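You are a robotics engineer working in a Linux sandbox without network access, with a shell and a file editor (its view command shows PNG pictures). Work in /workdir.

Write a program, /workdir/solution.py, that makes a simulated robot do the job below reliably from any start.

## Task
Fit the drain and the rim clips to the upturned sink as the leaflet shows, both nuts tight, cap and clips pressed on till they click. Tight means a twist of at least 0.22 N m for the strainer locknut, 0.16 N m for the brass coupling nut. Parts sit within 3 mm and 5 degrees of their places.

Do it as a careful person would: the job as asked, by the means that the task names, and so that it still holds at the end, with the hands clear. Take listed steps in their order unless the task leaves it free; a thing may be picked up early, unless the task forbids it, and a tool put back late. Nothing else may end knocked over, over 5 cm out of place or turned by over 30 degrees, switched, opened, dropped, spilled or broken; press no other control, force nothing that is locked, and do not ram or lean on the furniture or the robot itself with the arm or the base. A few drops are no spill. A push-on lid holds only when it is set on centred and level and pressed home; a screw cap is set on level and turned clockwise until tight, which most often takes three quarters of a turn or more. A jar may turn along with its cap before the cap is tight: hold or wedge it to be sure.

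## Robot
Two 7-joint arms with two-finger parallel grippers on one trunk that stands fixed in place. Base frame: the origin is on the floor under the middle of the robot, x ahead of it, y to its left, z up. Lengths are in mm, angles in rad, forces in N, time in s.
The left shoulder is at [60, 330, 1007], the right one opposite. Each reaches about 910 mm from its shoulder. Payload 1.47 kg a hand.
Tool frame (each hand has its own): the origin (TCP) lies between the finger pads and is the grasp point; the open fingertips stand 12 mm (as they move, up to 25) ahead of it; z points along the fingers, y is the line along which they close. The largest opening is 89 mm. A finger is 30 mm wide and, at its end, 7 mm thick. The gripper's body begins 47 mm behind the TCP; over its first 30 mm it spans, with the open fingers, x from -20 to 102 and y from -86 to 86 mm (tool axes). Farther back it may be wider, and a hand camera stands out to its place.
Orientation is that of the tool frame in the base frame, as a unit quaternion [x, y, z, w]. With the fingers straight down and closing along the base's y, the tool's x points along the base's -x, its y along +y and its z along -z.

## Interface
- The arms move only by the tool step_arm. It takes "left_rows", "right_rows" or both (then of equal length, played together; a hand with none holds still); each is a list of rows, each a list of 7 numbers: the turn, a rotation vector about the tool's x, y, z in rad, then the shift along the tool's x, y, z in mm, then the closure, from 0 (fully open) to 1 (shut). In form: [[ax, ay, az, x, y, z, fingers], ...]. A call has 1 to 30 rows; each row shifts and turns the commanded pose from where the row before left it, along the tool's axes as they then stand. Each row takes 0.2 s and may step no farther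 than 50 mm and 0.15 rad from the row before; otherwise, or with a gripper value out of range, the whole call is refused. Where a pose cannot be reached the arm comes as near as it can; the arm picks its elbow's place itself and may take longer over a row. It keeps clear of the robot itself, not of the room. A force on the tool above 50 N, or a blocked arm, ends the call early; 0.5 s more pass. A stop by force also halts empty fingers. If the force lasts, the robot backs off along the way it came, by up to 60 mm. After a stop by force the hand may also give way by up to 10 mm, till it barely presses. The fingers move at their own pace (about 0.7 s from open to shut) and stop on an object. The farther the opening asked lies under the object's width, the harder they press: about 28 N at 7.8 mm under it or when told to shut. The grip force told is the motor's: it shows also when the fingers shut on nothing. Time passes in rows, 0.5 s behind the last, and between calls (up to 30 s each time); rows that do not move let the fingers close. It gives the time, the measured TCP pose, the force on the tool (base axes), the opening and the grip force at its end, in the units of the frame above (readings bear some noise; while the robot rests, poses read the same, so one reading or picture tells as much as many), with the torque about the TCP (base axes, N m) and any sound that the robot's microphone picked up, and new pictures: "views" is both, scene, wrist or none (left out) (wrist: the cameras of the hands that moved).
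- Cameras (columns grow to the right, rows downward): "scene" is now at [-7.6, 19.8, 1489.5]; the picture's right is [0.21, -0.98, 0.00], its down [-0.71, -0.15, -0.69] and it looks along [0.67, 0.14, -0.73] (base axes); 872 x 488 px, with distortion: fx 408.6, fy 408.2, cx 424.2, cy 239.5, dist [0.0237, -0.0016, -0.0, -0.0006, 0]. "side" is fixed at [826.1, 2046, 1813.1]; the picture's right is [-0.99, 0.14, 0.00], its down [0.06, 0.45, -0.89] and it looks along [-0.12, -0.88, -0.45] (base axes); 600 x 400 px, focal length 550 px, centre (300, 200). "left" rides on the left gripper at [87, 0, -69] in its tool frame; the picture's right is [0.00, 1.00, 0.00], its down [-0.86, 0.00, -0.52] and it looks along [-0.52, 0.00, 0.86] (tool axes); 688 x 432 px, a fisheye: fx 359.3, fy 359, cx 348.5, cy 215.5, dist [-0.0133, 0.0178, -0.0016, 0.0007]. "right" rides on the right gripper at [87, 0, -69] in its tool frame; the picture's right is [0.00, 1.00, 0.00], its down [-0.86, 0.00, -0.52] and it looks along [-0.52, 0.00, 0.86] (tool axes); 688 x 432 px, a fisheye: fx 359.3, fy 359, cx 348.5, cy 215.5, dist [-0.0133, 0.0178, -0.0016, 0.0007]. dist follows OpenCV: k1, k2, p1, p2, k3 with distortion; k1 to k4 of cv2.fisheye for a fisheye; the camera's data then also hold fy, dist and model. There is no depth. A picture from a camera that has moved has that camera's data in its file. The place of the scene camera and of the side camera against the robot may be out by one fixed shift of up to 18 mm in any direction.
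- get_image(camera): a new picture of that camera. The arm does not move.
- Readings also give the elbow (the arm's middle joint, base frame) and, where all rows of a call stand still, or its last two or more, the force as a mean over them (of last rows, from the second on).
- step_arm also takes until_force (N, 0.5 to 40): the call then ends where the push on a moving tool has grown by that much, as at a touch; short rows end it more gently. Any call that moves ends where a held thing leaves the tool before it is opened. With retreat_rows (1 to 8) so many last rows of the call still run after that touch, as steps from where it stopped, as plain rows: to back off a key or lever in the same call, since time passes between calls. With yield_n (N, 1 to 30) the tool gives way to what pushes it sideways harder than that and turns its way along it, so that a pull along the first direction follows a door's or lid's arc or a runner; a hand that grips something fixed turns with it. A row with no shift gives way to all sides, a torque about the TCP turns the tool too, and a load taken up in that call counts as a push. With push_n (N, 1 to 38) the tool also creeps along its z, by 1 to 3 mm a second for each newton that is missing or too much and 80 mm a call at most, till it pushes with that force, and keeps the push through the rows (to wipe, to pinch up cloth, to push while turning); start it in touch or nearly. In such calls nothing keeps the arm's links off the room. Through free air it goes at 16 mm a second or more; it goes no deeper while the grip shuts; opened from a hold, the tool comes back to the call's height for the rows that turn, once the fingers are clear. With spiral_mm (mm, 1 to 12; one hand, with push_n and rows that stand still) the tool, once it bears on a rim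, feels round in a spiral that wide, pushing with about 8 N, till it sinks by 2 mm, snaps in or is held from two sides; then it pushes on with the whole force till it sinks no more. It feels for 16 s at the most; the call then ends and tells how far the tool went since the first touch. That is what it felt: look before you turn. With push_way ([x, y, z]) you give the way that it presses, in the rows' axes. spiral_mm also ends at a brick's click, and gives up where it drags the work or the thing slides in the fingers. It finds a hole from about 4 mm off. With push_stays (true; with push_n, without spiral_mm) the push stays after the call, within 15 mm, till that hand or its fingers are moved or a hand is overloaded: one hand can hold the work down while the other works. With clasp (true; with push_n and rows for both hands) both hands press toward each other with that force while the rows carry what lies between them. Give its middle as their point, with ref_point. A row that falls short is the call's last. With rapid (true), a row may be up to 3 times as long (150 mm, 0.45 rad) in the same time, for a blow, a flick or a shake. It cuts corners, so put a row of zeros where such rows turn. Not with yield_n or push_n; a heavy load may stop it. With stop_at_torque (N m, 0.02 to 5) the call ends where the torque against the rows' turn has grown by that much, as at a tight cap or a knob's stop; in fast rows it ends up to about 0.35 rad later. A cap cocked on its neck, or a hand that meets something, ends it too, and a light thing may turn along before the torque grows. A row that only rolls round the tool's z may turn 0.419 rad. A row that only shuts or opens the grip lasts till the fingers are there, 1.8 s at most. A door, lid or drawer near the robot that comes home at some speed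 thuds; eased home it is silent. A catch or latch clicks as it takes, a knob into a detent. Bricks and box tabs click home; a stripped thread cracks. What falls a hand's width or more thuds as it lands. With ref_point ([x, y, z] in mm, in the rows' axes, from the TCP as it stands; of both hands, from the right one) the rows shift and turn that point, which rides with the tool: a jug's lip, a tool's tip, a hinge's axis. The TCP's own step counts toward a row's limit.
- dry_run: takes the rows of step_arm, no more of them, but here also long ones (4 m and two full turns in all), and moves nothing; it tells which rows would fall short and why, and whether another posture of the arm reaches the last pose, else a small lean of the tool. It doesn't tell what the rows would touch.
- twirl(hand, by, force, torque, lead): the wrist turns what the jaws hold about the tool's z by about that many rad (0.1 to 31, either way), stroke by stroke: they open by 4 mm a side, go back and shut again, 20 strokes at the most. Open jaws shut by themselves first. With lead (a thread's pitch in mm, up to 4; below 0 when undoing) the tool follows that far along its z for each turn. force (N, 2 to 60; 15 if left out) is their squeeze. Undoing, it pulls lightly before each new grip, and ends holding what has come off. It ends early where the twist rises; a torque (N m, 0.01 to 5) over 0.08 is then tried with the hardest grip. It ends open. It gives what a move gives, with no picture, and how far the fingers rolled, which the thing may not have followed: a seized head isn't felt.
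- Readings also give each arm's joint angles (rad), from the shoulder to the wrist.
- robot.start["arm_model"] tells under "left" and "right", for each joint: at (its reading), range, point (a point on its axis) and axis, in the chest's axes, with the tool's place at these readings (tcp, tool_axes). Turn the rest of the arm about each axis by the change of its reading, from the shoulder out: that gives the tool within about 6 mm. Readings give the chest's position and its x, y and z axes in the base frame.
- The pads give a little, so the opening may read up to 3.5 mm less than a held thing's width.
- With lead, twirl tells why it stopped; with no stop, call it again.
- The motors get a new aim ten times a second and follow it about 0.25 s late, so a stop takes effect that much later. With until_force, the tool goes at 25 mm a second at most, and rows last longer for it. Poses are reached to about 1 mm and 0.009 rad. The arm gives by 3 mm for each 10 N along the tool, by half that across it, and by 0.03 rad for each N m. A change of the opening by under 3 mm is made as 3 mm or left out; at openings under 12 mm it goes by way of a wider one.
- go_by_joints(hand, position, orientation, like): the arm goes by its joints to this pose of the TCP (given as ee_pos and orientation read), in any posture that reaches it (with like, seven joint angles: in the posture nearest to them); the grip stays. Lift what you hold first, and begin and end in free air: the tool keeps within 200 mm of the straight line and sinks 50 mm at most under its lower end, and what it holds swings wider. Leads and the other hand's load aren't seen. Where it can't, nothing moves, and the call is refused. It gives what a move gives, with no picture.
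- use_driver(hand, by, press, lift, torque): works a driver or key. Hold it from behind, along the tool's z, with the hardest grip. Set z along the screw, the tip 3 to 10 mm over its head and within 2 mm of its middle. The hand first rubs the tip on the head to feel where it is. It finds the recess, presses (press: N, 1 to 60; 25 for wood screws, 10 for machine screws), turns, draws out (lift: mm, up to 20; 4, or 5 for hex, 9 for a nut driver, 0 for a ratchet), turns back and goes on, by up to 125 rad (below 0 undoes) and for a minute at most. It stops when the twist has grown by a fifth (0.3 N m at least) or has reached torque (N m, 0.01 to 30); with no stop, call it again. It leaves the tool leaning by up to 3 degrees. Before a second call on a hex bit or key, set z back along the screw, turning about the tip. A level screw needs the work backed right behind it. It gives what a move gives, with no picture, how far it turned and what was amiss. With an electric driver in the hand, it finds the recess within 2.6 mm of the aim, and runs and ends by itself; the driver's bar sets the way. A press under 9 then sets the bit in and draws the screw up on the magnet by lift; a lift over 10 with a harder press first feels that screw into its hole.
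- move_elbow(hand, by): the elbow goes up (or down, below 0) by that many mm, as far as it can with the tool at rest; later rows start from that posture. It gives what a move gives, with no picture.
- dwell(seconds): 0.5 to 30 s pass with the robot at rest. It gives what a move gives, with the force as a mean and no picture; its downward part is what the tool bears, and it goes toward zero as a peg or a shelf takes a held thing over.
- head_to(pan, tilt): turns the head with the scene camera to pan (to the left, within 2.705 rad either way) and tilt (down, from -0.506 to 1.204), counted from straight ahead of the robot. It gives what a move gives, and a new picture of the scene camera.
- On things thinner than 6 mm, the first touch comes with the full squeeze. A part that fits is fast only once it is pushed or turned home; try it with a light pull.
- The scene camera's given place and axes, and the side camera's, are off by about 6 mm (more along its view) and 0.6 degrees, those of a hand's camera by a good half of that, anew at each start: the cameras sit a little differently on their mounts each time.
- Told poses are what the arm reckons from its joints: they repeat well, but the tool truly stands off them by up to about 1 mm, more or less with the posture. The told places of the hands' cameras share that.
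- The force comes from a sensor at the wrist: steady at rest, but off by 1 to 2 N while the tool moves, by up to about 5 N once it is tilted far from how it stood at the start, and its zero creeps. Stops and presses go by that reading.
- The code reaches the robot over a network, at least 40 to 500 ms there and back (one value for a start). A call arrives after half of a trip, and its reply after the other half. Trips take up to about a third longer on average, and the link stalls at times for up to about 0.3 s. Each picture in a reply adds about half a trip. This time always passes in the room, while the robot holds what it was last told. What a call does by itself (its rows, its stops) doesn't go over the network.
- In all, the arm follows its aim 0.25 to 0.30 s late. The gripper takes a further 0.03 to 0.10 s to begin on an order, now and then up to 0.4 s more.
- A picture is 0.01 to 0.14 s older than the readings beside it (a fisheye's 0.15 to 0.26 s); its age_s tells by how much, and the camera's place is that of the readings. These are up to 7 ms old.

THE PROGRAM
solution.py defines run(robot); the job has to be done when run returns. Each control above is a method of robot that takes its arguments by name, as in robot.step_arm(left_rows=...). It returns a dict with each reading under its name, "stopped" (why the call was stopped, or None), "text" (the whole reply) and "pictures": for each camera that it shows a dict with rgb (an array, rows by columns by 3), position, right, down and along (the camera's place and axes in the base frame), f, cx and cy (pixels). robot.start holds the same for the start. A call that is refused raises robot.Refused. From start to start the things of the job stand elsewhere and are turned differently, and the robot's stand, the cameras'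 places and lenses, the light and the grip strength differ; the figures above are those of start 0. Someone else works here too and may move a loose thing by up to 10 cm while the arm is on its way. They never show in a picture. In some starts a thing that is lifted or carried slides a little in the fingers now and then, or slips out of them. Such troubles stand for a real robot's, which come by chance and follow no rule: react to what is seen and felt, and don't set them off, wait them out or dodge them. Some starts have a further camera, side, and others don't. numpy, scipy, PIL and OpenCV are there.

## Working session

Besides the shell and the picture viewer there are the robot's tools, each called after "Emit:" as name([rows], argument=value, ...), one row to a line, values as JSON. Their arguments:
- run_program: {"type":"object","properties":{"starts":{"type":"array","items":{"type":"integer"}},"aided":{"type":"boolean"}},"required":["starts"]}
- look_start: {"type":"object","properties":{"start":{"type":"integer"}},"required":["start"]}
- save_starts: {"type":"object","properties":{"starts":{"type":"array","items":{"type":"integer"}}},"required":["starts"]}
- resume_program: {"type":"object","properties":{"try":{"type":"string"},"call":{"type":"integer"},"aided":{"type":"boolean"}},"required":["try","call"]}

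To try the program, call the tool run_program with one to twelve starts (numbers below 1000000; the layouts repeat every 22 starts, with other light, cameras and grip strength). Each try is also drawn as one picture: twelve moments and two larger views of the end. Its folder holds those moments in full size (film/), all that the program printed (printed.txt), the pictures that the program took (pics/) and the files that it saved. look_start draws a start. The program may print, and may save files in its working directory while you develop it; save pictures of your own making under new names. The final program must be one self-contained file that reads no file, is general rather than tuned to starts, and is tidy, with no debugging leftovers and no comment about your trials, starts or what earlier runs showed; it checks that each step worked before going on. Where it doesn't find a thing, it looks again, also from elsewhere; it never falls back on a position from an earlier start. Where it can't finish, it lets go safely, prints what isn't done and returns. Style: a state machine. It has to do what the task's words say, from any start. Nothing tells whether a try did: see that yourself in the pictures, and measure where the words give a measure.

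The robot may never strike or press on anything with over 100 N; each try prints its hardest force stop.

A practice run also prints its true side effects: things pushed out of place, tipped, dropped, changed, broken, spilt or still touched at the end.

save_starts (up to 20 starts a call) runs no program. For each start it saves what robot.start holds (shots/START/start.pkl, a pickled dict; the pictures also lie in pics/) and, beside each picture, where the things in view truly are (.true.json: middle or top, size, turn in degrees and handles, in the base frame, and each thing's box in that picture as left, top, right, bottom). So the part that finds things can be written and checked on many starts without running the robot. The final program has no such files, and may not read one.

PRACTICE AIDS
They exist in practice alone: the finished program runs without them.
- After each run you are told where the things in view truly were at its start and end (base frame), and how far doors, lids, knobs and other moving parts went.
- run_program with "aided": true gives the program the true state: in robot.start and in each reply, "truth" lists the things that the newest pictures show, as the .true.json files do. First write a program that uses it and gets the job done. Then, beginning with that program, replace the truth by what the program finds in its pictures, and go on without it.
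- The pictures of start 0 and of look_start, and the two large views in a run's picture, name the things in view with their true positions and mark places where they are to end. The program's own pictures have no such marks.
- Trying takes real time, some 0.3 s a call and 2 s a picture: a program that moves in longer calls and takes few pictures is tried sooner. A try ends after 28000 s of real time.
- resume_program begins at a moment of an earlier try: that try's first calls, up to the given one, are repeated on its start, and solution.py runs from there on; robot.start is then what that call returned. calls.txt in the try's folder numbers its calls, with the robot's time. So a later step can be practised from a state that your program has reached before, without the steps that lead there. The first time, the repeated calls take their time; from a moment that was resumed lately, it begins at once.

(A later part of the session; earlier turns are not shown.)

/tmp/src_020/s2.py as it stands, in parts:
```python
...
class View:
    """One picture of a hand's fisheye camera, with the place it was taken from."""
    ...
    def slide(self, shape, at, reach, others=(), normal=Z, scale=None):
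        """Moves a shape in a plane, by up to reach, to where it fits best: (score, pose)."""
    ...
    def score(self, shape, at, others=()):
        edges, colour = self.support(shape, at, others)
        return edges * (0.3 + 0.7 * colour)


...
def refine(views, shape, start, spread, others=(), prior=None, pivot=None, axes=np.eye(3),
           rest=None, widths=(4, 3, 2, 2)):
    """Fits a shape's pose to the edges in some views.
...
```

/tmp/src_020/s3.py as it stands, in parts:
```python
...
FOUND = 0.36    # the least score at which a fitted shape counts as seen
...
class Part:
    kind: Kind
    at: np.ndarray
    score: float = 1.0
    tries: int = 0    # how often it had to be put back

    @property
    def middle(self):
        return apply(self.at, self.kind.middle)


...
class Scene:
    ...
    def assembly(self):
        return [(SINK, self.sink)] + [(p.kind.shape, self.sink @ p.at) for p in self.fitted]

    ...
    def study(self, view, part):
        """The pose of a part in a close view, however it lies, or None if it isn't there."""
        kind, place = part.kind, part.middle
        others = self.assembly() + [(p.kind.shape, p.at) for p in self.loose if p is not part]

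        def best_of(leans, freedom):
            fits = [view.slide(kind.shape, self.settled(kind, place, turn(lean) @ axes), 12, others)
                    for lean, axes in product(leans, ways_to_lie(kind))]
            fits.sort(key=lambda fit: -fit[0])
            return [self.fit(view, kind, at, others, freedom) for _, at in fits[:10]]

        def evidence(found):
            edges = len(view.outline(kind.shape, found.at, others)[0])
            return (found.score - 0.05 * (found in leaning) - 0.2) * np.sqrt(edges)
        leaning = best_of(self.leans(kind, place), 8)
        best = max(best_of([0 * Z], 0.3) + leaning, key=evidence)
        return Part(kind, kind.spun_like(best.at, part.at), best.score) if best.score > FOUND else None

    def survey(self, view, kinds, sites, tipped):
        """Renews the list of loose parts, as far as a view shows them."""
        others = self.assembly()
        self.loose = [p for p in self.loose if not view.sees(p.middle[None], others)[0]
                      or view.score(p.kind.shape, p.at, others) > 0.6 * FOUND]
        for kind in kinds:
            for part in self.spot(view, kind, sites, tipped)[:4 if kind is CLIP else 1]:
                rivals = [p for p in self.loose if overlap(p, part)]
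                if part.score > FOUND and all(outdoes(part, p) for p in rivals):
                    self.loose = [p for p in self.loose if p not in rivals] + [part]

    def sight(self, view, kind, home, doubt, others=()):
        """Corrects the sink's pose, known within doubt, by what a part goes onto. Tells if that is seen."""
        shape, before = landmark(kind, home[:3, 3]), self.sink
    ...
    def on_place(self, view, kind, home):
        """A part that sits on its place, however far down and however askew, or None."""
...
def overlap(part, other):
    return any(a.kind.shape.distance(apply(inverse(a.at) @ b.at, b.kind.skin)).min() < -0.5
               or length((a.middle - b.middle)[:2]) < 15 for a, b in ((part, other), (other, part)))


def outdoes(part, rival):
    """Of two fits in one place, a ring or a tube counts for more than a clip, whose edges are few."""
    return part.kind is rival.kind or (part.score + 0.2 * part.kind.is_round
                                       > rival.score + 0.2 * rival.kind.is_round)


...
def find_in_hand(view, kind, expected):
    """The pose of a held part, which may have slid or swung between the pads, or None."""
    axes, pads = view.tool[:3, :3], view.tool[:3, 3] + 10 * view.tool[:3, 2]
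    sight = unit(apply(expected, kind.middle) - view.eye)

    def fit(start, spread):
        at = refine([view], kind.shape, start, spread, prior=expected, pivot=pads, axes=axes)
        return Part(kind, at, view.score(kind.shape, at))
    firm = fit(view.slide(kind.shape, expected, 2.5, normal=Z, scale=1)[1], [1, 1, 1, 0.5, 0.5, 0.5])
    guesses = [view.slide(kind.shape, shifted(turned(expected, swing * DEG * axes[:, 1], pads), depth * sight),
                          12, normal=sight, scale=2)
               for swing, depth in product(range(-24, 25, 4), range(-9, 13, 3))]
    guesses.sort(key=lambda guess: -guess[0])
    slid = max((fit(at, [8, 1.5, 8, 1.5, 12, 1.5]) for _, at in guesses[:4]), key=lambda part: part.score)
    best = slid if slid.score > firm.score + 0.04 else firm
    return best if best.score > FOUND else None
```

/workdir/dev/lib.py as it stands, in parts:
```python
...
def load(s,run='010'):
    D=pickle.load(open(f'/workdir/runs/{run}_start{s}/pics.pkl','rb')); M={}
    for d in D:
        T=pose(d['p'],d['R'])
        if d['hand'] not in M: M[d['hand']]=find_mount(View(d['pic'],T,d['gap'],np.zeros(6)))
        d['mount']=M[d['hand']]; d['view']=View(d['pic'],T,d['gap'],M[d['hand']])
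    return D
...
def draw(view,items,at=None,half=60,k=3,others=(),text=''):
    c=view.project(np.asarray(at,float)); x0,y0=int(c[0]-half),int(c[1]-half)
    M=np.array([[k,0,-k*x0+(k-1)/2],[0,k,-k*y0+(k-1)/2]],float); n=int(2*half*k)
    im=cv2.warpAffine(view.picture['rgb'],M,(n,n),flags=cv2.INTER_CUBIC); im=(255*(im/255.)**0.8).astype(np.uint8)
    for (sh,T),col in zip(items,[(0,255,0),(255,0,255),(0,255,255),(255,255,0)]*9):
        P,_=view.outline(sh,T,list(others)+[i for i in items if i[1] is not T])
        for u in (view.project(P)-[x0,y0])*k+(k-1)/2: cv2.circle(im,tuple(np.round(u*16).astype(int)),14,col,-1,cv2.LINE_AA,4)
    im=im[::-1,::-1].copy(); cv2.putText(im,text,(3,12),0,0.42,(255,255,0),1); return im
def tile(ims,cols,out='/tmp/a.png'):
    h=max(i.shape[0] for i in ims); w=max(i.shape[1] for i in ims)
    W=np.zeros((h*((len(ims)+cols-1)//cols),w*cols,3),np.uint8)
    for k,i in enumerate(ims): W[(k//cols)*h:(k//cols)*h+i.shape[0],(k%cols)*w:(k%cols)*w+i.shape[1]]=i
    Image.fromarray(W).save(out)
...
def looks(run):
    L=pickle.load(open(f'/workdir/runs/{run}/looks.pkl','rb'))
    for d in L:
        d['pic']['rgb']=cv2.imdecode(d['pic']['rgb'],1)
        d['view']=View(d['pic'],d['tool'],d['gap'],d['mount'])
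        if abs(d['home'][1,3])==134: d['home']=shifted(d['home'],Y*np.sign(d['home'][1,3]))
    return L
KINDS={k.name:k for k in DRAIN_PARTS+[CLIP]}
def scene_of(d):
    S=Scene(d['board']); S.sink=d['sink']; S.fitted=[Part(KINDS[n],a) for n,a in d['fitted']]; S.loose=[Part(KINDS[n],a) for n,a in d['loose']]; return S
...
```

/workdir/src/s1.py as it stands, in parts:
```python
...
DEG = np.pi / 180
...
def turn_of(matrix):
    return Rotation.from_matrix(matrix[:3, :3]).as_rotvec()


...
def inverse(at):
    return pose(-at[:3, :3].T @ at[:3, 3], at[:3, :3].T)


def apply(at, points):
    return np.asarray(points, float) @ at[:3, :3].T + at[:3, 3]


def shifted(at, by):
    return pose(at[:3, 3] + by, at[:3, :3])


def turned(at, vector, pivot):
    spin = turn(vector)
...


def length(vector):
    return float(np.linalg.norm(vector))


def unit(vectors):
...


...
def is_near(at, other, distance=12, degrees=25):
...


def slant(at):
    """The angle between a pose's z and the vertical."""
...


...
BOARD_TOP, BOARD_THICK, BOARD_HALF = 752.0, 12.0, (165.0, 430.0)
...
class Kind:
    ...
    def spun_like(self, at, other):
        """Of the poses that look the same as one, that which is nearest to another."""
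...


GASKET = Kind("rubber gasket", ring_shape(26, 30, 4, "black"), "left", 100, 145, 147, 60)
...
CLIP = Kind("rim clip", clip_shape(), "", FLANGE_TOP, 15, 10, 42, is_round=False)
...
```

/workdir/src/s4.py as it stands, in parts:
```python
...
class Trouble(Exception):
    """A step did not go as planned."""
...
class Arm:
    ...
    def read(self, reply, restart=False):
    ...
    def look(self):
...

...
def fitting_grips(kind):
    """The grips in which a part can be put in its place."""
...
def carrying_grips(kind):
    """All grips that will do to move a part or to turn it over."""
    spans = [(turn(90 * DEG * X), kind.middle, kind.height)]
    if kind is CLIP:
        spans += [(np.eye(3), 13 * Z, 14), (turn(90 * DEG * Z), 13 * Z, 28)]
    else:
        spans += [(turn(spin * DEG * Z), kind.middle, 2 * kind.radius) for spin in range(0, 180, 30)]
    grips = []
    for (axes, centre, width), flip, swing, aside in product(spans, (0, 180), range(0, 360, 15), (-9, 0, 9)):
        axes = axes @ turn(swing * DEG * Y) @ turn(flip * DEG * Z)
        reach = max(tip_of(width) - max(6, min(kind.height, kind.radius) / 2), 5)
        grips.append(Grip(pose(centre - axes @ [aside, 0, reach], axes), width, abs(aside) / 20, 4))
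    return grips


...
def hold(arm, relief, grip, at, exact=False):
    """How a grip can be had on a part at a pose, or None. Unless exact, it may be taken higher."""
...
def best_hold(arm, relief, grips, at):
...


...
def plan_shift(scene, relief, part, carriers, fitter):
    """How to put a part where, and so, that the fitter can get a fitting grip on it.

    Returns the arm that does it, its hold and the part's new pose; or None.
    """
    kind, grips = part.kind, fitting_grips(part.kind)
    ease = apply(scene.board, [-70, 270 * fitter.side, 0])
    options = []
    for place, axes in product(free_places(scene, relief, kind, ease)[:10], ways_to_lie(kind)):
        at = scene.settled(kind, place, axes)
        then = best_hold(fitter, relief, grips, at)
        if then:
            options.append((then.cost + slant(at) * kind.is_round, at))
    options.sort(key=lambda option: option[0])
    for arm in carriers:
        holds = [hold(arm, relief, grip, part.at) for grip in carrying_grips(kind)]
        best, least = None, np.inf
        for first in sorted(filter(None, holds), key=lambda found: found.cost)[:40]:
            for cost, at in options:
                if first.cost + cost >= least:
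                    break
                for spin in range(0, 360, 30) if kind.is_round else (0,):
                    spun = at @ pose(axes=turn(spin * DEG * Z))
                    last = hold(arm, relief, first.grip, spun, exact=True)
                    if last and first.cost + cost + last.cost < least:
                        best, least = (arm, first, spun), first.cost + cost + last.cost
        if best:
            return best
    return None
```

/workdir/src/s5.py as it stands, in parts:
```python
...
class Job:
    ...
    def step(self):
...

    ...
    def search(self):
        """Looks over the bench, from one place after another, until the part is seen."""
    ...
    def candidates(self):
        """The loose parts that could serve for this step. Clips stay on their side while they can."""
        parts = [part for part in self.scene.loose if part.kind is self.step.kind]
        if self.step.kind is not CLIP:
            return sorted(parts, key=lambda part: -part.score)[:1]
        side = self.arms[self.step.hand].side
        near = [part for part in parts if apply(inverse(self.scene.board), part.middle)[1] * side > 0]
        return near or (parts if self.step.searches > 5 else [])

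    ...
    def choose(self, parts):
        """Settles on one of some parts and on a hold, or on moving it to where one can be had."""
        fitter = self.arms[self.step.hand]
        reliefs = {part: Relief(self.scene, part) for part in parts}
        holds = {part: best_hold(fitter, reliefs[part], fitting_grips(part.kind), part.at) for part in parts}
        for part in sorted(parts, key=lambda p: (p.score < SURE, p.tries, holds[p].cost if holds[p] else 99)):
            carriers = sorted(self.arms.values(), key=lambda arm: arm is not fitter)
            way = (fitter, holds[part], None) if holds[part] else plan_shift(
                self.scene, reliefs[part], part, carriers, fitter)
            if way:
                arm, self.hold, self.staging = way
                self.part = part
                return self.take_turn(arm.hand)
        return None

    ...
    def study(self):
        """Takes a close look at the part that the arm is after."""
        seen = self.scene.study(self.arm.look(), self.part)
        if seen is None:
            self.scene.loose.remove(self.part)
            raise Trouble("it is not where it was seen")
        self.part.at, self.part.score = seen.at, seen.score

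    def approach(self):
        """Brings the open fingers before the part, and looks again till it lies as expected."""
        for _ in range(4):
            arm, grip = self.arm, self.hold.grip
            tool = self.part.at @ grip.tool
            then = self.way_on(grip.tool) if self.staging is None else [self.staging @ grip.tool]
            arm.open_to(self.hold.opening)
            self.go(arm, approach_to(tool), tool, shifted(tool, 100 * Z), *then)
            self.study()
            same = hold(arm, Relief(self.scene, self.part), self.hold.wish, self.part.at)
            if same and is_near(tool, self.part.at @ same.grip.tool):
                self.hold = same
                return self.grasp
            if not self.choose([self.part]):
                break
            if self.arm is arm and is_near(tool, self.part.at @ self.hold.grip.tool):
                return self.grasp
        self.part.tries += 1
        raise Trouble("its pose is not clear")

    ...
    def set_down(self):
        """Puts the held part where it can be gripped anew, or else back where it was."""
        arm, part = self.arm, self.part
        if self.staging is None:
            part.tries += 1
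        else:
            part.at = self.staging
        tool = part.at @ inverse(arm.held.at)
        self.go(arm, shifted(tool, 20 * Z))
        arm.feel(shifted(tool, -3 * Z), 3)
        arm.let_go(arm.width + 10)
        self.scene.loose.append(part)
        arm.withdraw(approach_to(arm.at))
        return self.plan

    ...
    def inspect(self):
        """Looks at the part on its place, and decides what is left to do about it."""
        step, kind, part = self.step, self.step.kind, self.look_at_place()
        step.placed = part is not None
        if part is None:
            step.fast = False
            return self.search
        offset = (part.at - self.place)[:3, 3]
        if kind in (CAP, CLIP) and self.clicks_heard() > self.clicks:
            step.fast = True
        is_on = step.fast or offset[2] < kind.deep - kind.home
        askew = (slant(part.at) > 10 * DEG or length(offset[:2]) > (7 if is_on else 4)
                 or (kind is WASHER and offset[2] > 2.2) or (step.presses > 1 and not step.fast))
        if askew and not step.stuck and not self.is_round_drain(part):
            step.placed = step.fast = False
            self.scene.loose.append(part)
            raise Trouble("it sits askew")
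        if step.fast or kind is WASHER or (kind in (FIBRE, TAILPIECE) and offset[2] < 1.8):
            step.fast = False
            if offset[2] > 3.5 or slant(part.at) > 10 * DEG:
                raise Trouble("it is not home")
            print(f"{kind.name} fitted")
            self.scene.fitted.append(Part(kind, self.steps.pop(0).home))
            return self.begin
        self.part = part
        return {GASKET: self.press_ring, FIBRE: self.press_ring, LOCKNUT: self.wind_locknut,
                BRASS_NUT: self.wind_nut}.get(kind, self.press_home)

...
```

```bash
cd /workdir; cat > /tmp/t.py <<'E'
exec(open('/workdir/dev/lib.py').read())
K=pickle.load(open('/tmp/inhand.pkl','rb')); part=int(sys.argv[1]); rng=np.random.default_rng(part)
def hyps(view, kind, expected):
    axes, pads = view.tool[:3, :3], view.tool[:3, 3] + 10 * view.tool[:3, 2]
    sight = unit(apply(expected, kind.middle) - view.eye)
    def fit(start, spread):
        at = refine([view], kind.shape, start, spread, prior=expected, pivot=pads, axes=axes)
        return Part(kind, at, view.score(kind.shape, at))
    near=view.slide(kind.shape, expected, 2.5, normal=Z, scale=1)[1]
    firm = fit(near, [1, 1, 1, 0.5, 0.5, 0.5])
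    guesses = [view.slide(kind.shape, shifted(turned(expected, swing * DEG * axes[:, 1], pads), depth * sight),
                          12, normal=sight, scale=2)
               for swing, depth in product(range(-24, 25, 4), range(-9, 13, 3))]
    def dev(at): return length(apply(at,kind.middle)-apply(expected,kind.middle)), length(turn_of(at@inverse(expected)))/DEG
    g2=sorted(guesses,key=lambda g:-g[0]*(1-0.012*dev(g[1])[0]-0.006*dev(g[1])[1]))
    guesses.sort(key=lambda guess: -guess[0])
    H=[firm]+[fit(at, [8, 1.5, 8, 1.5, 12, 1.5]) for _, at in guesses[:4]]+[fit(at, [8, 1.5, 8, 1.5, 12, 1.5]) for _, at in g2[:4]]+[fit(near,[4,1.5,4,1.5,6,1.5])]
    return [(h.score,*dev(h.at),h.at) for h in H]
out=[]
for run,n,kn,pic,tool,gap,mount,exp,o in K[part::2]:
    if abs(o['tilt']-slant(exp)/DEG)>4: continue
    pic['rgb']=cv2.imdecode(pic['rgb'],1); v=View(pic,tool,gap,mount); k=KINDS[kn]
    for mode in (0,1):
        e=exp
        if mode:
            a=rng.uniform(0,2*np.pi); r=rng.uniform(2,8); sw=rng.choice([0,1])*rng.uniform(-14,14)
            e=shifted(turned(exp,sw*DEG*tool[:3,1],tool[:3,3]+10*tool[:3,2]),r*(np.cos(a)*tool[:3,0]+np.sin(a)*tool[:3,2]))
        H=hyps(v,k,e)
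        out.append((kn,mode,[(s,d,w,*(at[:3,3]-exp[:3,3]),np.arccos(min(1,at[:3,2]@exp[:3,2]))/DEG) for s,d,w,at in H]))
pickle.dump(out,open(f'/tmp/hyp{part}.pkl','wb'))
E
(python3 /tmp/t.py 0 &) ; time python3 /tmp/t.py 1; sleep 15; cat > /tmp/u.py <<'E'
import pickle,numpy as np,collections
O=pickle.load(open('/tmp/hyp0.pkl','rb'))+pickle.load(open('/tmp/hyp1.pkl','rb'))
def ev(idx,m0,md,mw):
    R=collections.defaultdict(lambda:[0,0,0,0])
    for kn,mode,H in O:
        H=np.array(H); sc=H[:,0]-m0-md*H[:,1]-mw*H[:,2]; sc[0]=H[0,0]; i=idx[np.argmax(sc[idx])]; h=H[i]
        bad=np.hypot(h[3],h[4])>2.8 or abs(h[5])>3.5 or h[6]>6
        R[kn[:6]][2*mode]+=bad; R[kn[:6]][2*mode+1]+=1
    print(idx,m0,md,mw,' '.join('%s %d|%d/%d'%(k,v[0],v[2],v[3]) for k,v in R.items()),'tot',sum(v[0] for v in R.values()),sum(v[2] for v in R.values()))
for idx in ([0,1,2,3,4],[0,5,6,7,8],[0,5,6,7,8,9]):
    for m in ((0.04,0,0),(0.04,0.01,0.004),(0.04,0.02,0.006),(0.08,0.01,0.006),(0.1,0.015,0.008)): ev(idx,*m)
E
python3 /tmp/u.py
```

```text
[0, 1, 2, 3, 4] 0.04 0 0 rubber 0|0/40 fibre  0|0/40 flange 0|5/34 tailpi 0|1/34 coupli 0|1/64 cap 7|17/44 rim cl 2|6/90 locknu 0|0/38 tot 9 30
[0, 1, 2, 3, 4] 0.04 0.01 0.004 rubber 0|0/40 fibre  0|0/40 flange 0|6/34 tailpi 0|1/34 coupli 0|1/64 cap 0|15/44 rim cl 2|10/90 locknu 0|2/38 tot 2 35
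[0, 1, 2, 3, 4] 0.04 0.02 0.006 rubber 0|0/40 fibre  0|1/40 flange 0|8/34 tailpi 0|4/34 coupli 0|2/64 cap 0|15/44 rim cl 2|16/90 locknu 0|5/38 tot 2 51
[0, 1, 2, 3, 4] 0.08 0.01 0.006 rubber 0|0/40 fibre  0|0/40 flange 0|8/34 tailpi 0|2/34 coupli 0|2/64 cap 0|17/44 rim cl 2|16/90 locknu 0|4/38 tot 2 49
[0, 1, 2, 3, 4] 0.1 0.015 0.008 rubber 0|1/40 fibre  0|3/40 flange 0|14/34 tailpi 0|8/34 coupli 0|2/64 cap 0|17/44 rim cl 1|21/90 locknu 0|11/38 tot 1 77
[0, 5, 6, 7, 8] 0.04 0 0 rubber 0|0/40 fibre  0|0/40 flange 0|6/34 tailpi 0|1/34 coupli 0|1/64 cap 5|12/44 rim cl 2|7/90 locknu 0|0/38 tot 7 27
[0, 5, 6, 7, 8] 0.04 0.01 0.004 rubber 0|0/40 fibre  0|0/40 flange 0|7/34 tailpi 0|1/34 coupli 0|1/64 cap 0|15/44 rim cl 2|10/90 locknu 0|2/38 tot 2 36
[0, 5, 6, 7, 8] 0.04 0.02 0.006 rubber 0|0/40 fibre  0|1/40 flange 0|9/34 tailpi 0|4/34 coupli 0|2/64 cap 0|15/44 rim cl 2|16/90 locknu 0|6/38 tot 2 53
[0, 5, 6, 7, 8] 0.08 0.01 0.006 rubber 0|0/40 fibre  0|1/40 flange 0|9/34 tailpi 0|3/34 coupli 0|2/64 cap 0|18/44 rim cl 2|16/90 locknu 0|4/38 tot 2 53
[0, 5, 6, 7, 8] 0.1 0.015 0.008 rubber 0|1/40 fibre  0|3/40 flange 0|14/34 tailpi 0|8/34 coupli 0|2/64 cap 0|18/44 rim cl 1|21/90 locknu 0|11/38 tot 1 78
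[0, 5, 6, 7, 8, 9] 0.04 0 0 rubber 0|0/40 fibre  0|0/40 flange 0|5/34 tailpi 0|1/34 coupli 0|1/64 cap 5|12/44 rim cl 2|8/90 locknu 0|0/38 tot 7 27
[0, 5, 6, 7, 8, 9] 0.04 0.01 0.004 rubber 0|0/40 fibre  0|0/40 flange 0|6/34 tailpi 0|1/34 coupli 0|1/64 cap 0|15/44 rim cl 2|9/90 locknu 0|2/38 tot 2 34
[0, 5, 6, 7, 8, 9] 0.04 0.02 0.006 rubber 0|0/40 fibre  0|1/40 flange 0|9/34 tailpi 0|4/34 coupli 0|2/64 cap 0|15/44 rim cl 2|16/90 locknu 0|6/38 tot 2 53
[0, 5, 6, 7, 8, 9] 0.08 0.01 0.006 rubber 0|0/40 fibre  0|1/40 flange 0|9/34 tailpi 0|3/34 coupli 0|2/64 cap 0|18/44 rim cl 2|15/90 locknu 0|4/38 tot 2 52
[0, 5, 6, 7, 8, 9] 0.1 0.015 0.008 rubber 0|1/40 fibre  0|3/40 flange 0|14/34 tailpi 0|8/34 coupli 0|2/64 cap 0|18/44 rim cl 1|21/90 locknu 0|11/38 tot 1 78
real	3m23.487s
user	3m16.405s
sys	0m3.879s
```

```bash
cd /workdir; awk '/^718 align/{f=1} f' runs/020_start47/printed.txt | cut -c1-170 | awk 'NR>5' | grep -v "^ *$" | head -60; echo; awk '/^681 align/{f=1} f' runs/020_start49/printed.txt | cut -c1-170 | awk 'NR>5' | grep -v "^ *$" | head -45
```

```text
   feel left 0.0 [ 705.5   80.2 1011.8] f [-0.3  0.3 -0.1] part [709.3  82.5 224.7]
   look 36 r [ 705.9   79.  1011.8] 30/37/0 q [ 0.5 -0.5  0.6  0.3]
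   in hand cap [709.9  81.3 985.1] sl 0 sc 0.68 err [ 0.9  1.3 -6.9] tilt 23 slid [0.1 0.  0.1] [-0.  0. -0.]
   sight False [708.7  81.2 752. ] 0.0 [[709.0, 81.0, 824.0]]
729 insert
   feel left 13.9 [ 704.8   79.6 1007.8] f [-0.3 -0.4  0.9] part [708.9  81.9 220.6]
   feel left 14.0 [ 703.2   79.  1007.3] f [-0.1 -0.3  1.1] part [707.4  81.3 220.1]
   feel left 15.8 [ 705.8   79.7 1009. ] f [-0.3 -0.4  0.5] part [709.9  82.1 221.8]
   feel left 15.3 [ 705.3   77.4 1008.1] f [ 0.  -0.2  1.1] part [709.3  79.6 220.9]
   feel left 15.1 [ 704.4   80.6 1008.2] f [-0.4 -0.7  1.3] part [708.4  82.7 221. ]
   feel left 15.6 [ 706.2   78.5 1008.9] f [ 0.  -0.3  0.8] part [710.3  80.9 221.7]
   feel left 15.2 [ 704.8   80.8 1008.6] f [-0.4 -0.1  0.9] part [709.   83.1 221.4]
   feel left 13.3 [ 703.4   76.8 1006.6] f [-0.5 -0.1  0.9] part [707.3  79.1 219.4]
   feel left 15.4 [ 708.4   81.  1008.8] f [-0.3  0.   0.7] part [712.3  83.3 221.6]
   feel left 14.0 [ 704.1   76.3 1008. ] f [-0.2  0.1  1.2] part [708.2  78.7 220.8]
   feel left 12.7 [ 702.6   78.2 1006.5] f [-0.5 -0.4  0.8] part [706.7  80.4 219.3]
   feel left 15.1 [ 707.    79.  1008.7] f [-0.2 -0.3  0.9] part [711.2  81.5 221.5]
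   feel left 14.0 [ 707.1   81.3 1008.4] f [-0.3  0.   0.4] part [711.2  83.6 221.2]
   feel left 13.5 [ 702.8   77.1 1006.3] f [-0.4  0.1  0.9] part [706.9  79.4 219.1]
   feel left 13.9 [ 701.7   79.  1007. ] f [-0.4 -0.1  0.5] part [706.   81.5 219.8]
   feel left 14.1 [ 707.6   80.6 1007.9] f [-0.2  0.  -0.1] part [711.7  83.  220.7]
   feel left 14.9 [ 707.3   82.6 1007.9] f [-0.2  0.   0.1] part [711.4  84.9 220.7]
   feel left 12.9 [ 701.5   77.9 1005.9] f [-0.5 -0.5  0.9] part [705.7  80.4 218.7]
   feel left 0.0 [708.3  81.1 996. ] f [-0.2  0.6  2.3] part [712.3  83.3 208.8]
814 release
818 inspect
   look 37 r [ 677.6   63.  1031.3] 30/60/0 q [-0.2 -0.9 -0.1  0.9]
   on_place cap [709.2  81.3 973.7] sl 2 sc 0.59 err [-2.8 -0.7 -2.3] tilt 22
822 press_home
   feel left 12.7 [ 705.7   78.6 1015.4] f [-0.1 -0.4  0.7]  
   press 26 12.7 [ -0.2  -3.3 -32.5] [ 705.2   78.6 1014.1] clicks 0
   > 840.2  stopped in row 8 (right hand): the arm was blocked; the commanded pose is now the measured one
   push 38 [-0.1 -1.  -9.9] [ 708.1   78.1 1012.6] f [-0.6 -0.1  3.1] gap 27.3 clicks 0
!! cap, press_home: it does not go home
841 recover
844 inspect
   look 38 r [ 677.9   63.8 1031.2] 30/60/0 q [-0.2 -0.9 -0.1  1. ]
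   on_place cap [708.2  81.7 974. ] sl 2 sc 0.63 err [-2.8 -1.3 -1. ] tilt 20
848 press_home
   feel left 11.8 [ 704.1   79.4 1014.5] f [-0.3 -0.2  0.7]  
   press 26 11.9 [ -1.4  -1.  -32.1] [ 703.6   78.9 1014.1] clicks 0
   > 865.7  stopped in row 8 (right hand): the arm was blocked; the commanded pose is now the measured one
   push 38 [ -0.4  -0.3 -10. ] [ 706.1   78.6 1013.3] f [-0.9 -0.2  3.6] gap 23.7 clicks 0
   not there [-0.  -0.1 -3. ] [ 0.2  0.6  0.5  1.4 -0.6  0.6  0.4]
!! cap, press_home: it does not go home
868 recover
871 inspect
   look 39 r [ 677.9   63.8 1030.9] 30/60/0 q [-0.1 -1.1 -0.1  1.1]
   on_place cap [708.4  81.9 974.2] sl 1 sc 0.62 err [-2.6 -1.1 -0.8] tilt 20
!! cap, inspect: it sits askew
876 recover
879 plan
879 approach right 30/61/-1 w 44.6 c 0.1 
   look 40 r [ 676.    63.8 1036.2] 30/61/-1 q [-0.3 -1.2 -0.2  1.3]
   study cap [709.6  78.  909.8] sl 11 sc 0.46 err [ -1.4  -5.  -65.2] tilt 20
   look 41 r [709.6  49.2 980.5] 90/49/0 q [ 1.5 -0.6  1.1 -1. ]
   study cap [711.   78.8 919.3] sl 90 sc 0.47 err [  0.   -4.2 -55.7] tilt 20
!! cap, approach: its pose is not clear
890 recover
899 plan

   feel left 0.0 [ 704.5  177.  1012.8] f [ 0.5  0.1 -0.7] part [708.2 180.2 225.4]
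   look 36 r [ 704.7  176.8 1012.6] 40/39/0 q [ 0.9 -0.9  0.8  0.3]
   in hand cap [708.6 180.2 986.3] sl 0 sc 0.81 err [ 0.6  1.2 -6.7] tilt 21 slid [ 0.5  0.  -0.3] [-0. -0. -0.]
   sight False [708.3 179.4 752. ] -0.1 [[708.0, 179.0, 824.0]]
691 insert
   feel left 15.9 [ 704.2  176.6 1007.8] f [-0.2  0.1  0.6] part [708.1 180.2 221. ]
   feel left 14.3 [ 703.5  176.  1007.6] f [-0.1  0.   0.6] part [707.5 179.6 220.8]
   feel left 15.4 [ 705.9  176.9 1008.5] f [ 0.1 -0.4 -0.1] part [709.9 180.7 221.8]
   feel left 14.2 [ 705.   174.4 1007.5] f [ 0.1  0.2 -0.2] part [709.  178.  220.7]
   feel left 14.7 [ 702.7  176.5 1007.8] f [ 0.  -0.3  0.2] part [706.7 180.2 221.1]
   feel left 15.6 [ 705.4  176.4 1008.6] f [-0.1  0.9  0.2] part [709.5 180.  221.8]
   feel left 15.0 [ 703.7  177.6 1008.5] f [ 0.2 -0.3  1. ] part [707.6 181.1 221.7]
   feel left 13.4 [ 702.3  174.2 1006.2] f [ 0.1 -0.2  0.5] part [706.2 177.7 219.4]
   feel left 14.8 [ 706.2  178.9 1008.1] f [-0.4  0.2 -0.3] part [710.3 182.5 221.4]
   feel left 14.1 [ 704.   173.8 1007.4] f [ 0.1 -0.2  0.4] part [707.9 177.2 220.6]
   feel left 13.7 [ 701.7  175.8 1007.6] f [ 0.1 -0.4 -0.1] part [705.5 179.2 220.8]
   feel left 14.8 [ 707.3  176.7 1008.4] f [-0.1  0.  -0.2] part [711.2 180.2 221.6]
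   feel left 14.9 [ 704.9  178.1 1008.3] f [-0.3 -0.2  0.8] part [708.9 181.7 221.5]
   feel left 13.7 [ 702.5  172.9 1006.1] f [0.  0.2 0. ] part [706.5 176.4 219.3]
   feel left 15.1 [ 701.1  175.1 1007.4] f [0.1 0.1 0.3] part [705.1 178.6 220.6]
   feel left 14.4 [ 707.8  176.9 1008. ] f [ 0.1 -0.2  0.1] part [711.9 180.5 221.2]
   feel left 14.9 [ 705.8  179.5 1008. ] f [ 0.4 -0.1  0.3] part [709.7 183.  221.2]
   feel left 12.9 [ 701.8  173.3 1005.9] f [ 0.  -0.3  0.1] part [705.7 176.9 219.1]
   feel left 2.5 [707.9 178.7 995.8] f [ 0.7 -0.5 -0.1] part [711.8 182.3 209. ]
762 release
765 inspect
   look 37 r [ 680.5  156.1 1031.4] 40/60/0 q [ 0.5 -1.2  0.1  0.9]
   on_place cap [708.4 179.  975. ] sl 3 sc 0.66 err [-2.6 -2.  -1. ] tilt 20
768 press_home
   feel left 11.0 [ 703.9  176.3 1014.8] f [-0.4 -0.2 -0.7]  
   press 26 12.2 [ -1.8   0.4 -32.2] [ 704.   176.6 1014.6] clicks 0
   > 784.2  stopped in row 8 (right hand): the arm was blocked; the commanded pose is now the measured one
   push 38 [ -0.6   0.1 -10. ] [ 705.1  176.3 1013.3] f [0.2 0.8 1.5] gap 25.5 clicks 0
!! cap, press_home: it does not go home
786 recover
788 inspect
   look 38 r [ 680.6  156.4 1032.5] 40/60/0 q [ 0.4 -1.1  0.1  0.8]
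   on_place cap [708.  179.4 975.3] sl 4 sc 0.66 err [-2.  -1.6 -0.7] tilt 18
791 press_home
   feel left 11.3 [ 704.2  176.3 1014.6] f [0.  0.  0.2]  
   > 805.5  stopped in row 3 (right hand): the held thing left the tool; the commanded pose is now the measured one
   press 26 11.9 [ -2.5   0.3 -34.2] [ 704.2  176.5 1013.9] clicks 0
   > 808.8  stopped in row 8 (right hand): the arm was blocked; the commanded pose is now the measured one
   push 38 [ -0.7   0.1 -10. ] [ 704.9  176.8 1013. ] f [-0.8  0.1  2.5] gap 23.4 clicks 0
!! cap, press_home: it does not go home
```

```bash
cd /workdir; grep -n "pose is not clear" runs/020_start48/printed.txt | head -2; n=$(grep -n "pose is not clear" runs/020_start48/printed.txt | head -1 | cut -d: -f1); sed -n "$((n-14)),$((n+12))p" runs/020_start48/printed.txt | cut -c1-190; echo; awk '/rim clip fitted/{c++} c>=1' runs/020_start59/printed.txt | cut -c1-230 | head -50
```

```text
408:!! rim clip, approach: its pose is not clear
416:!! rim clip, approach: its pose is not clear
   feel left 10.1 [762.9 271.1 825.1] f [0.7 2.3 1. ]  
   > 894.8 ['heard: snap'] 
   press 26 4.0 [ -3.4   0.2 -23.5] [761.6 271.7 823.8] clicks 1
897 inspect
   look 54 l [760.4 315.9 830.8] -90/60/12 q [ 1.3 -0.2  1.3 -1.9]
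   on_place rim clip [769.  265.7 775.7] sl 2 sc 0.72 err [-0.  -0.3 -0.3] tilt 0
rim clip fitted
902 begin
902 plan
902 approach left 2/75/0 w 14 c 0.5 stage
   look 55 l [544.7 563.1 815.6] 2/75/0 q [ 1.1 -0.2 -0.7 -1.5]
   study rim clip [592.9 571.7 752.8] sl 92 sc 0.72 err [-1.1 -0.3 -0.2] tilt 90
   look 56 l [594.1 596.4 824.2] 90/-31/2 q [-0.7  0.9  1.6  0.6]
   study rim clip [593.4 575.  755.8] sl 96 sc 0.76 err [-0.6  3.   2.8] tilt 90
!! rim clip, approach: its pose is not clear
924 recover
936 plan
   look 57 l [525.5 543.9 874.4] 25/35/0 q [-0.4  0.9 -0.1 -0.7]
   study rim clip [592.7 571.8 752.7] sl 90 sc 0.82 err [-1.3 -0.2 -0.3] tilt 90
943 approach left 90/-31/0 w 42.0 c 1.2 stage
   look 58 l [592.6 594.8 823.2] 90/-31/0 q [-0.7  0.9  1.6  0.6]
   study rim clip [593.7 572.8 755.2] sl 90 sc 0.75 err [-0.3  0.8  2.2] tilt 90
!! rim clip, approach: its pose is not clear
957 recover
970 plan
   look 59 l [525.6 541.9 874.3] 25/35/0 q [-0.3  0.9 -0.1 -0.7]
   study rim clip [592.4 571.8 752.6] sl 90 sc 0.81 err [-1.6 -0.2 -0.4] tilt 90

rim clip fitted
712 begin
712 plan
712 approach right 113/-30/0 w 28 c 1.5 
   look 43 r [ 616.6 -227.6  838.9] 113/-30/0 q [ 1.1 -1.3  1.4 -0.9]
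   study rim clip [ 628.  -250.9  758.7] sl 90 sc 0.53 err [ 1.  -1.9 -0.3] tilt 90
717 grasp
   feel left 0.0 [ 625.3 -242.8  780.8] f [ 0.1  0.8 -0.4]  
   shut 28 28.2
725 lift
   feel left 0.0 [ 624.5 -243.6  801.8] f [ 0.   0.6 -0.9] part [ 635.6 -270.5   27.3]
726 carry
   look 44 r [647.3 -71.  811.4] 90/60/0 q [ 1.4 -0.7  0.8 -1.2]
   in hand rim clip [647.7 -48.7 803.5] sl 0 sc 0.86 err [ 0.7 -0.7 -1.5] tilt 0 slid [-0.   0.4 -0.4] [-0.1 -0.4 -0.1]
   sight True [707.9 129.1 752. ] -0.2 [[708.0, 130.0, 824.0]]
731 align
   feel left 0.0 [647.1 -27.7 799.5] f [ 0.4 -1.   0.8] part [647.5  -5.3  18.8]
   look 45 r [646.9 -27.7 799.6] 90/60/0 q [ 1.4 -0.8  0.7 -1.2]
   in hand rim clip [647.4  -5.4 792.1] sl 0 sc 0.80 err [ 0.4 -0.4 -0.9] tilt 1 slid [ 0.1  0.1 -0.1] [-0.1 -0.1 -0. ]
   sight True [707.9 129.3 752. ] -0.2 [[708.0, 130.0, 824.0]]
737 insert
   feel left 0.0 [647.2 -27.7 783.3] f [ 0.3 -0.9  3.4] part [647.7  -5.4   2.8]
740 release
744 inspect
   look 46 r [647.3 -53.7 828.7] 90/60/0 q [ 1.4 -0.8  0.8 -1.1]
   on_place rim clip [646.9  -6.2 777.7] sl 1 sc 0.80 err [-0.1 -1.2  0.7] tilt 0
747 press_home
   feel left 7.2 [643.2  -8.5 826.3] f [ 0.  -0.3  0.7]  
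   > 757.0 ['heard: snap'] 
   press 26 4.0 [ -3.4  -2.  -23.5] [642.7  -9.1 825.5] clicks 3
759 inspect
   look 47 r [647.  -54.7 829.9] 90/60/0 q [ 1.4 -0.8  0.8 -1.1]
   on_place rim clip [647.5  -6.4 778.3] sl 0 sc 0.81 err [-0.5 -1.4  2.3] tilt 0
rim clip fitted
764 begin
764 search
   unwind right [ 509.8 -300.9 1091.6] [ 0.1 -0.5  0.   2.3  0.   0.8  0. ]
   look 48 l [ 614.9  398.8 1024.4] 0/31/0 q [ 0.1  0.2  0.5 -0.3]
   survey rim cl [753.3 333.9] 0.73
778 plan
778 approach left 2/0/0 w 28 c 0.5 stage
   look 49 l [760.8 334.  836.9] 2/0/0 q [ 0.1 -0.1  1.2  0.1]
   study rim clip [752.9 334.1 758.4] sl 90 sc 0.82 err [-0.1 -0.9 -0.6] tilt 90
789 grasp
   feel left 0.0 [760.8 334.5 776.3] f [ 0.  -0.4 -0.1]  
   shut 28 28.2
797 lift
   feel left 0.0 [760.4 334.9 796.3] f [-0.3 -0.2 -0.5] part [773.2 335.3  25.3]
799 set_down
   feel left 2.7 [643.2 486.8 777.2] f [ 0.1 -0.3 -0.1] part [639.9 499.1   6.1]
```

```bash
cd /workdir; awk '/rim clip fitted/{c++} c>=3' runs/020_start59/printed.txt | cut -c1-200 | head -24; cat > /tmp/t.py <<'E'
exec(open('/workdir/dev/lib.py').read())
ims=[]
L=looks('020_start48')
for n in (55,56,57):
    d=L[n]; v=d['view']; S=scene_of(d); p=min(S.loose,key=lambda p:length(p.at-d['part'])); r=S.study(v,p)
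    ims.append(draw(v,[(CLIP.shape,r.at)],r.middle,half=100,k=2,text=f'48 {n}'))
L=looks('020_start59')
for d in L:
    if d['state']=='search' and d['hand']=='left' and d['kind']=='rim clip' and len(ims)<6:
        print(d['n'],d['tool'][:3,3]); ims.append(draw(d['view'],[],[558,539,748],half=100,k=2,text=f"59 {d['n']}"))
ims.append(draw(L[1]['view'],[],[558,539,748],half=100,k=2,text="59 1"))
tile(ims,3)
E
python3 /tmp/t.py
```

```text
rim clip fitted
860 begin
860 search
   look 55 l [ 615.7  398.4 1025.1] 0/31/0 q [ 0.7  0.3  0.5 -0.3]
   survey rim cl [767.6 264.7] 0.76
866 plan
   look 56 l [692.8 271.7 896. ] -6/35/0 q [ 0.4 -0.6  0.2  0.5]
   study rim clip [767.9 263.6 777.4] sl 0 sc 0.85 err [-0.1 -1.4  1.4] tilt 0
!! rim clip, plan: there is no way to get hold of it
878 recover
888 plan
   look 57 l [692.8 270.5 897.1] -5/35/0 q [ 0.4 -0.6  0.2  0.5]
   study rim clip [767.5 263.9 777.7] sl 0 sc 0.86 err [-0.5 -1.1  1.7] tilt 0
!! rim clip, plan: there is no way to get hold of it
890 recover
901 plan
   look 58 l [692.8 270.6 897. ] -6/35/0 q [ 0.4 -0.6  0.2  0.5]
   study rim clip [767.5 264.1 778.2] sl 0 sc 0.85 err [-0.5 -0.9  2.2] tilt 0
!! rim clip, plan: there is no way to get hold of it
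903 recover
914 plan
   look 59 l [692.7 271.7 897.2] -6/35/0 q [ 0.4 -0.6  0.2  0.5]
   study rim clip [767.5 264.2 778. ] sl 0 sc 0.87 err [-0.5 -0.8  2. ] tilt 0
!! rim clip, plan: there is no way to get hold of it
48 [ 614.9  398.8 1024.4]
55 [ 615.7  398.4 1025.1]
```

View /tmp/a.png

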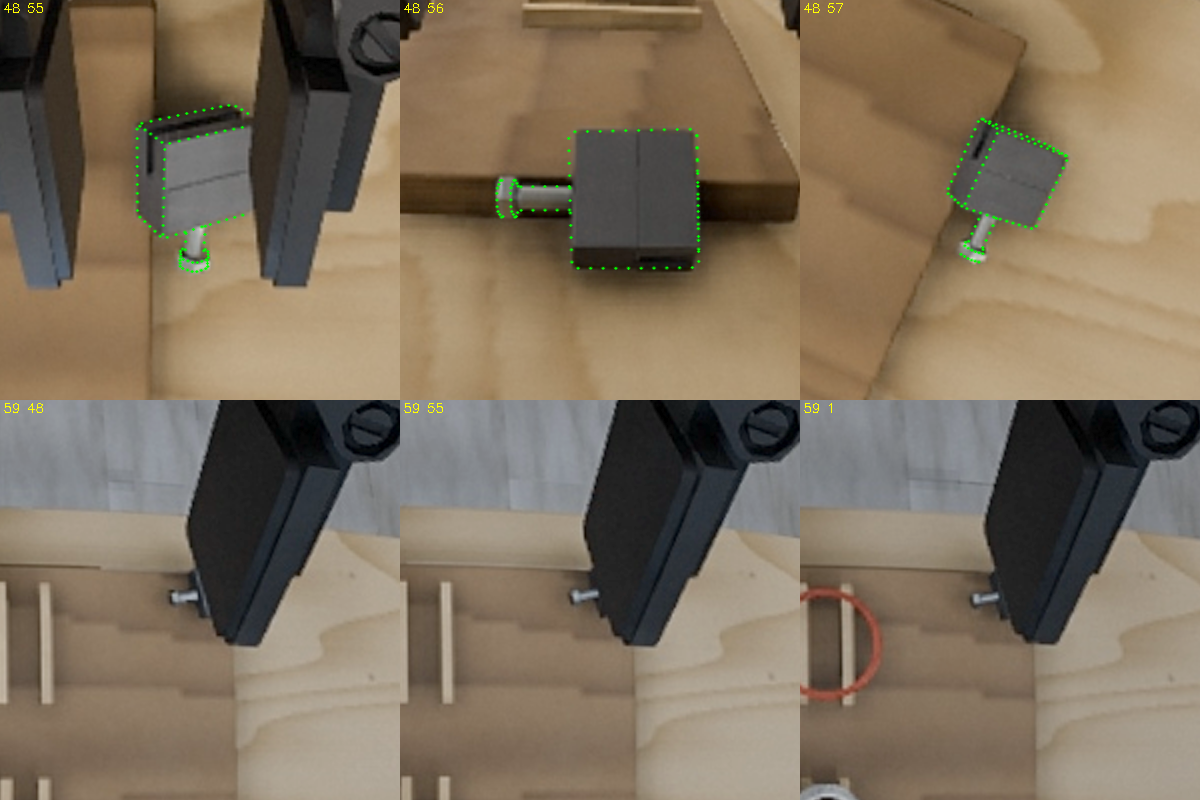

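```bash
cd /workdir; python3 - <<'E'
p='src/s3.py'; s=open(p).read()
s=s.replace('''    tries: int = 0    # how often it had to be put back
''','''    tries: int = 0           # how often fetching it has failed
    perched: bool = False    # whether it sits askew on its place, not on the ground
''')
s=s.replace('''                rivals = [p for p in self.loose if overlap(p, part)]
                if part.score > FOUND and all(outdoes(part, p) for p in rivals):
                    self.loose = [p for p in self.loose if p not in rivals] + [part]
''','''                rivals = [p for p in self.loose if overlap(p, part)]
                if (part.score > FOUND and all(outdoes(part, p) for p in rivals)
                        and not any(overlap(p, part) for p in clips)):
                    part.tries = max((p.tries for p in rivals), default=0)
                    self.loose = [p for p in self.loose if p not in rivals] + [part]
''')
s=s.replace('''        others = self.assembly()
        self.loose = [p for p in self.loose if not view''','''        others = self.assembly()
        clips = [Part(CLIP, self.sink @ p.at) for p in self.fitted if p.kind is CLIP]
        self.loose = [p for p in self.loose if not view''')
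s=s.replace('''    return part.kind is rival.kind or (part.score + 0.2 * part.kind.is_round
                                       > rival.score + 0.2 * rival.kind.is_round)''','''    return not rival.perched and (part.kind is rival.kind or part.score + 0.2 * part.kind.is_round
                                  > rival.score + 0.2 * rival.kind.is_round)''')
i=s.index('    slid = max((fit(at'); 
s=s[:i]+'''    best = max([firm] + [fit(at, [8, 1.5, 8, 1.5, 12, 1.5]) for _, at in guesses[:4]], key=likelihood)
    return best if best.score > FOUND else None
'''
s=s.replace('''        return Part(kind, at, view.score(kind.shape, at))
    firm = fit(''','''        return Part(kind, at, view.score(kind.shape, at))

    def likelihood(part):
        slide, swing = part.middle - apply(expected, kind.middle), turn_of(part.at @ inverse(expected))
        return part.score - 0.04 * (part is not firm) - 0.01 * length(slide) - 0.005 * length(swing) / DEG
    firm = fit(''')
open(p,'w').write(s)

p='src/s4.py'; s=open(p).read()
s=s.replace('''    """All grips that will do to move a part or to turn it over."""
''','''    """All grips that will do to move a part or to turn it over. The soft gasket is taken by its wall alone."""
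''')
s=s.replace('''    grips = []
    for (axes, centre, width), flip''','''    grips = []
    for (axes, centre, width), flip''')
s=s.replace('''abs(aside) / 20, 4))
    return grips
''','''abs(aside) / 20, 4))
    return fitting_grips(kind) + ([] if kind is GASKET else grips)
''')
s=s.replace('''    """How to put a part where, and so, that the fitter can get a fitting grip on it.
''','''    """How to put a part where, and so, that the fitter can get a fitting grip on it, or else into the open.
''')
s=s.replace('''        if then:
            options.append((then.cost + slant(at) * kind.is_round, at))
''','''        options.append(((then.cost if then else 10 + at[2, 3] - BOARD_TOP) + slant(at) * kind.is_round, at))
''')
open(p,'w').write(s)

p='src/s5.py'; s=open(p).read()
s=s.replace('''        """The loose parts that could serve for this step. Clips stay on their side while they can."""
        parts = [part for part in self.scene.loose if part.kind is self.step.kind]
''','''        """The loose parts that could serve for this step.

        Those that keep failing wait for a longer search. Clips stay on their side while they can.
        """
        parts = [part for part in self.scene.loose
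                 if part.kind is self.step.kind and 2 * (part.tries - 1) <= self.step.searches]
''')
s=s.replace('''        holds = {part: best_hold(fitter, reliefs[part], fitting_grips(part.kind), part.at) for part in parts}
''','''        holds = {part: best_hold(fitter, reliefs[part], [] if part.perched else fitting_grips(part.kind), part.at)
                 for part in parts}
''')
s=s.replace('''        seen = self.scene.study(self.arm.look(), self.part)
        if seen is None:
            self.scene.loose.remove(self.part)
            raise Trouble("it is not where it was seen")
        self.part.at, self.part.score = seen.at, seen.score
''','''        view, part = self.arm.look(), self.part
        seen = self.scene.on_place(view, part.kind, self.step.home) if part.perched else self.scene.study(view, part)
        if seen is None:
            self.scene.loose.remove(part)
            raise Trouble("it is not where it was seen")
        part.at, part.score = part.kind.spun_like(seen.at, part.at), seen.score
''')
s=s.replace('''        for _ in range(4):
            arm, grip = self.arm, self.hold.grip
            tool = self.part.at @ grip.tool
''','''        for attempt in range(4):
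            arm, grip, before = self.arm, self.hold.grip, self.part.at
            tool = before @ grip.tool
''')
s=s.replace('''                return self.grasp
            if not self.choose([self.part]):
''','''                return self.grasp
            if (attempt or self.part.tries) and is_near(before, self.part.at, 5, 10):
                self.part.at = before
                return self.grasp
            if not self.choose([self.part]):
''')
s=s.replace('''            part.at = self.staging
''','''            part.at, part.perched = self.staging, False
''')
s=s.replace('''            step.placed = step.fast = False
            self.scene.loose.append(part)
''','''            step.placed, step.fast, part.perched = False, False, True
            self.scene.loose.append(part)
''')
open(p,'w').write(s)
p='src/s3.py'; s=open(p).read()
s=s.replace("return Part(kind, kind.spun_like(best.at, part.at), best.score) if best.score > FOUND else None","return best if best.score > FOUND else None")
open(p,'w').write(s)
E
grep -n "def set_down" -A18 src/s5.py; grep -n "def way_ahead" -A8 src/s5.py
```

```text
330:    def set_down(self):
331-        """Puts the held part where it can be gripped anew, or else back where it was."""
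332-        arm, part = self.arm, self.part
333-        if self.staging is None:
334-            part.tries += 1
335-        else:
336-            part.at, part.perched = self.staging, False
337-        tool = part.at @ inverse(arm.held.at)
338-        self.go(arm, shifted(tool, 20 * Z))
339-        arm.feel(shifted(tool, -3 * Z), 3)
340-        arm.let_go(arm.width + 10)
341-        self.scene.loose.append(part)
342-        arm.withdraw(approach_to(arm.at))
343-        return self.plan
344-
345-    # ---- setting on
346-
347-    def way_ahead(self):
348-        """The way on for the part as it is held. If there is none, it is to go back where it lay."""
347:    def way_ahead(self):
348-        """The way on for the part as it is held. If there is none, it is to go back where it lay."""
349-        try:
350-            return self.way_on(inverse(self.arm.held.at))
351-        except Trouble:
352-            self.staging = self.part.at
353-            raise
354-
355-    def take_aim(self, doubt):
```

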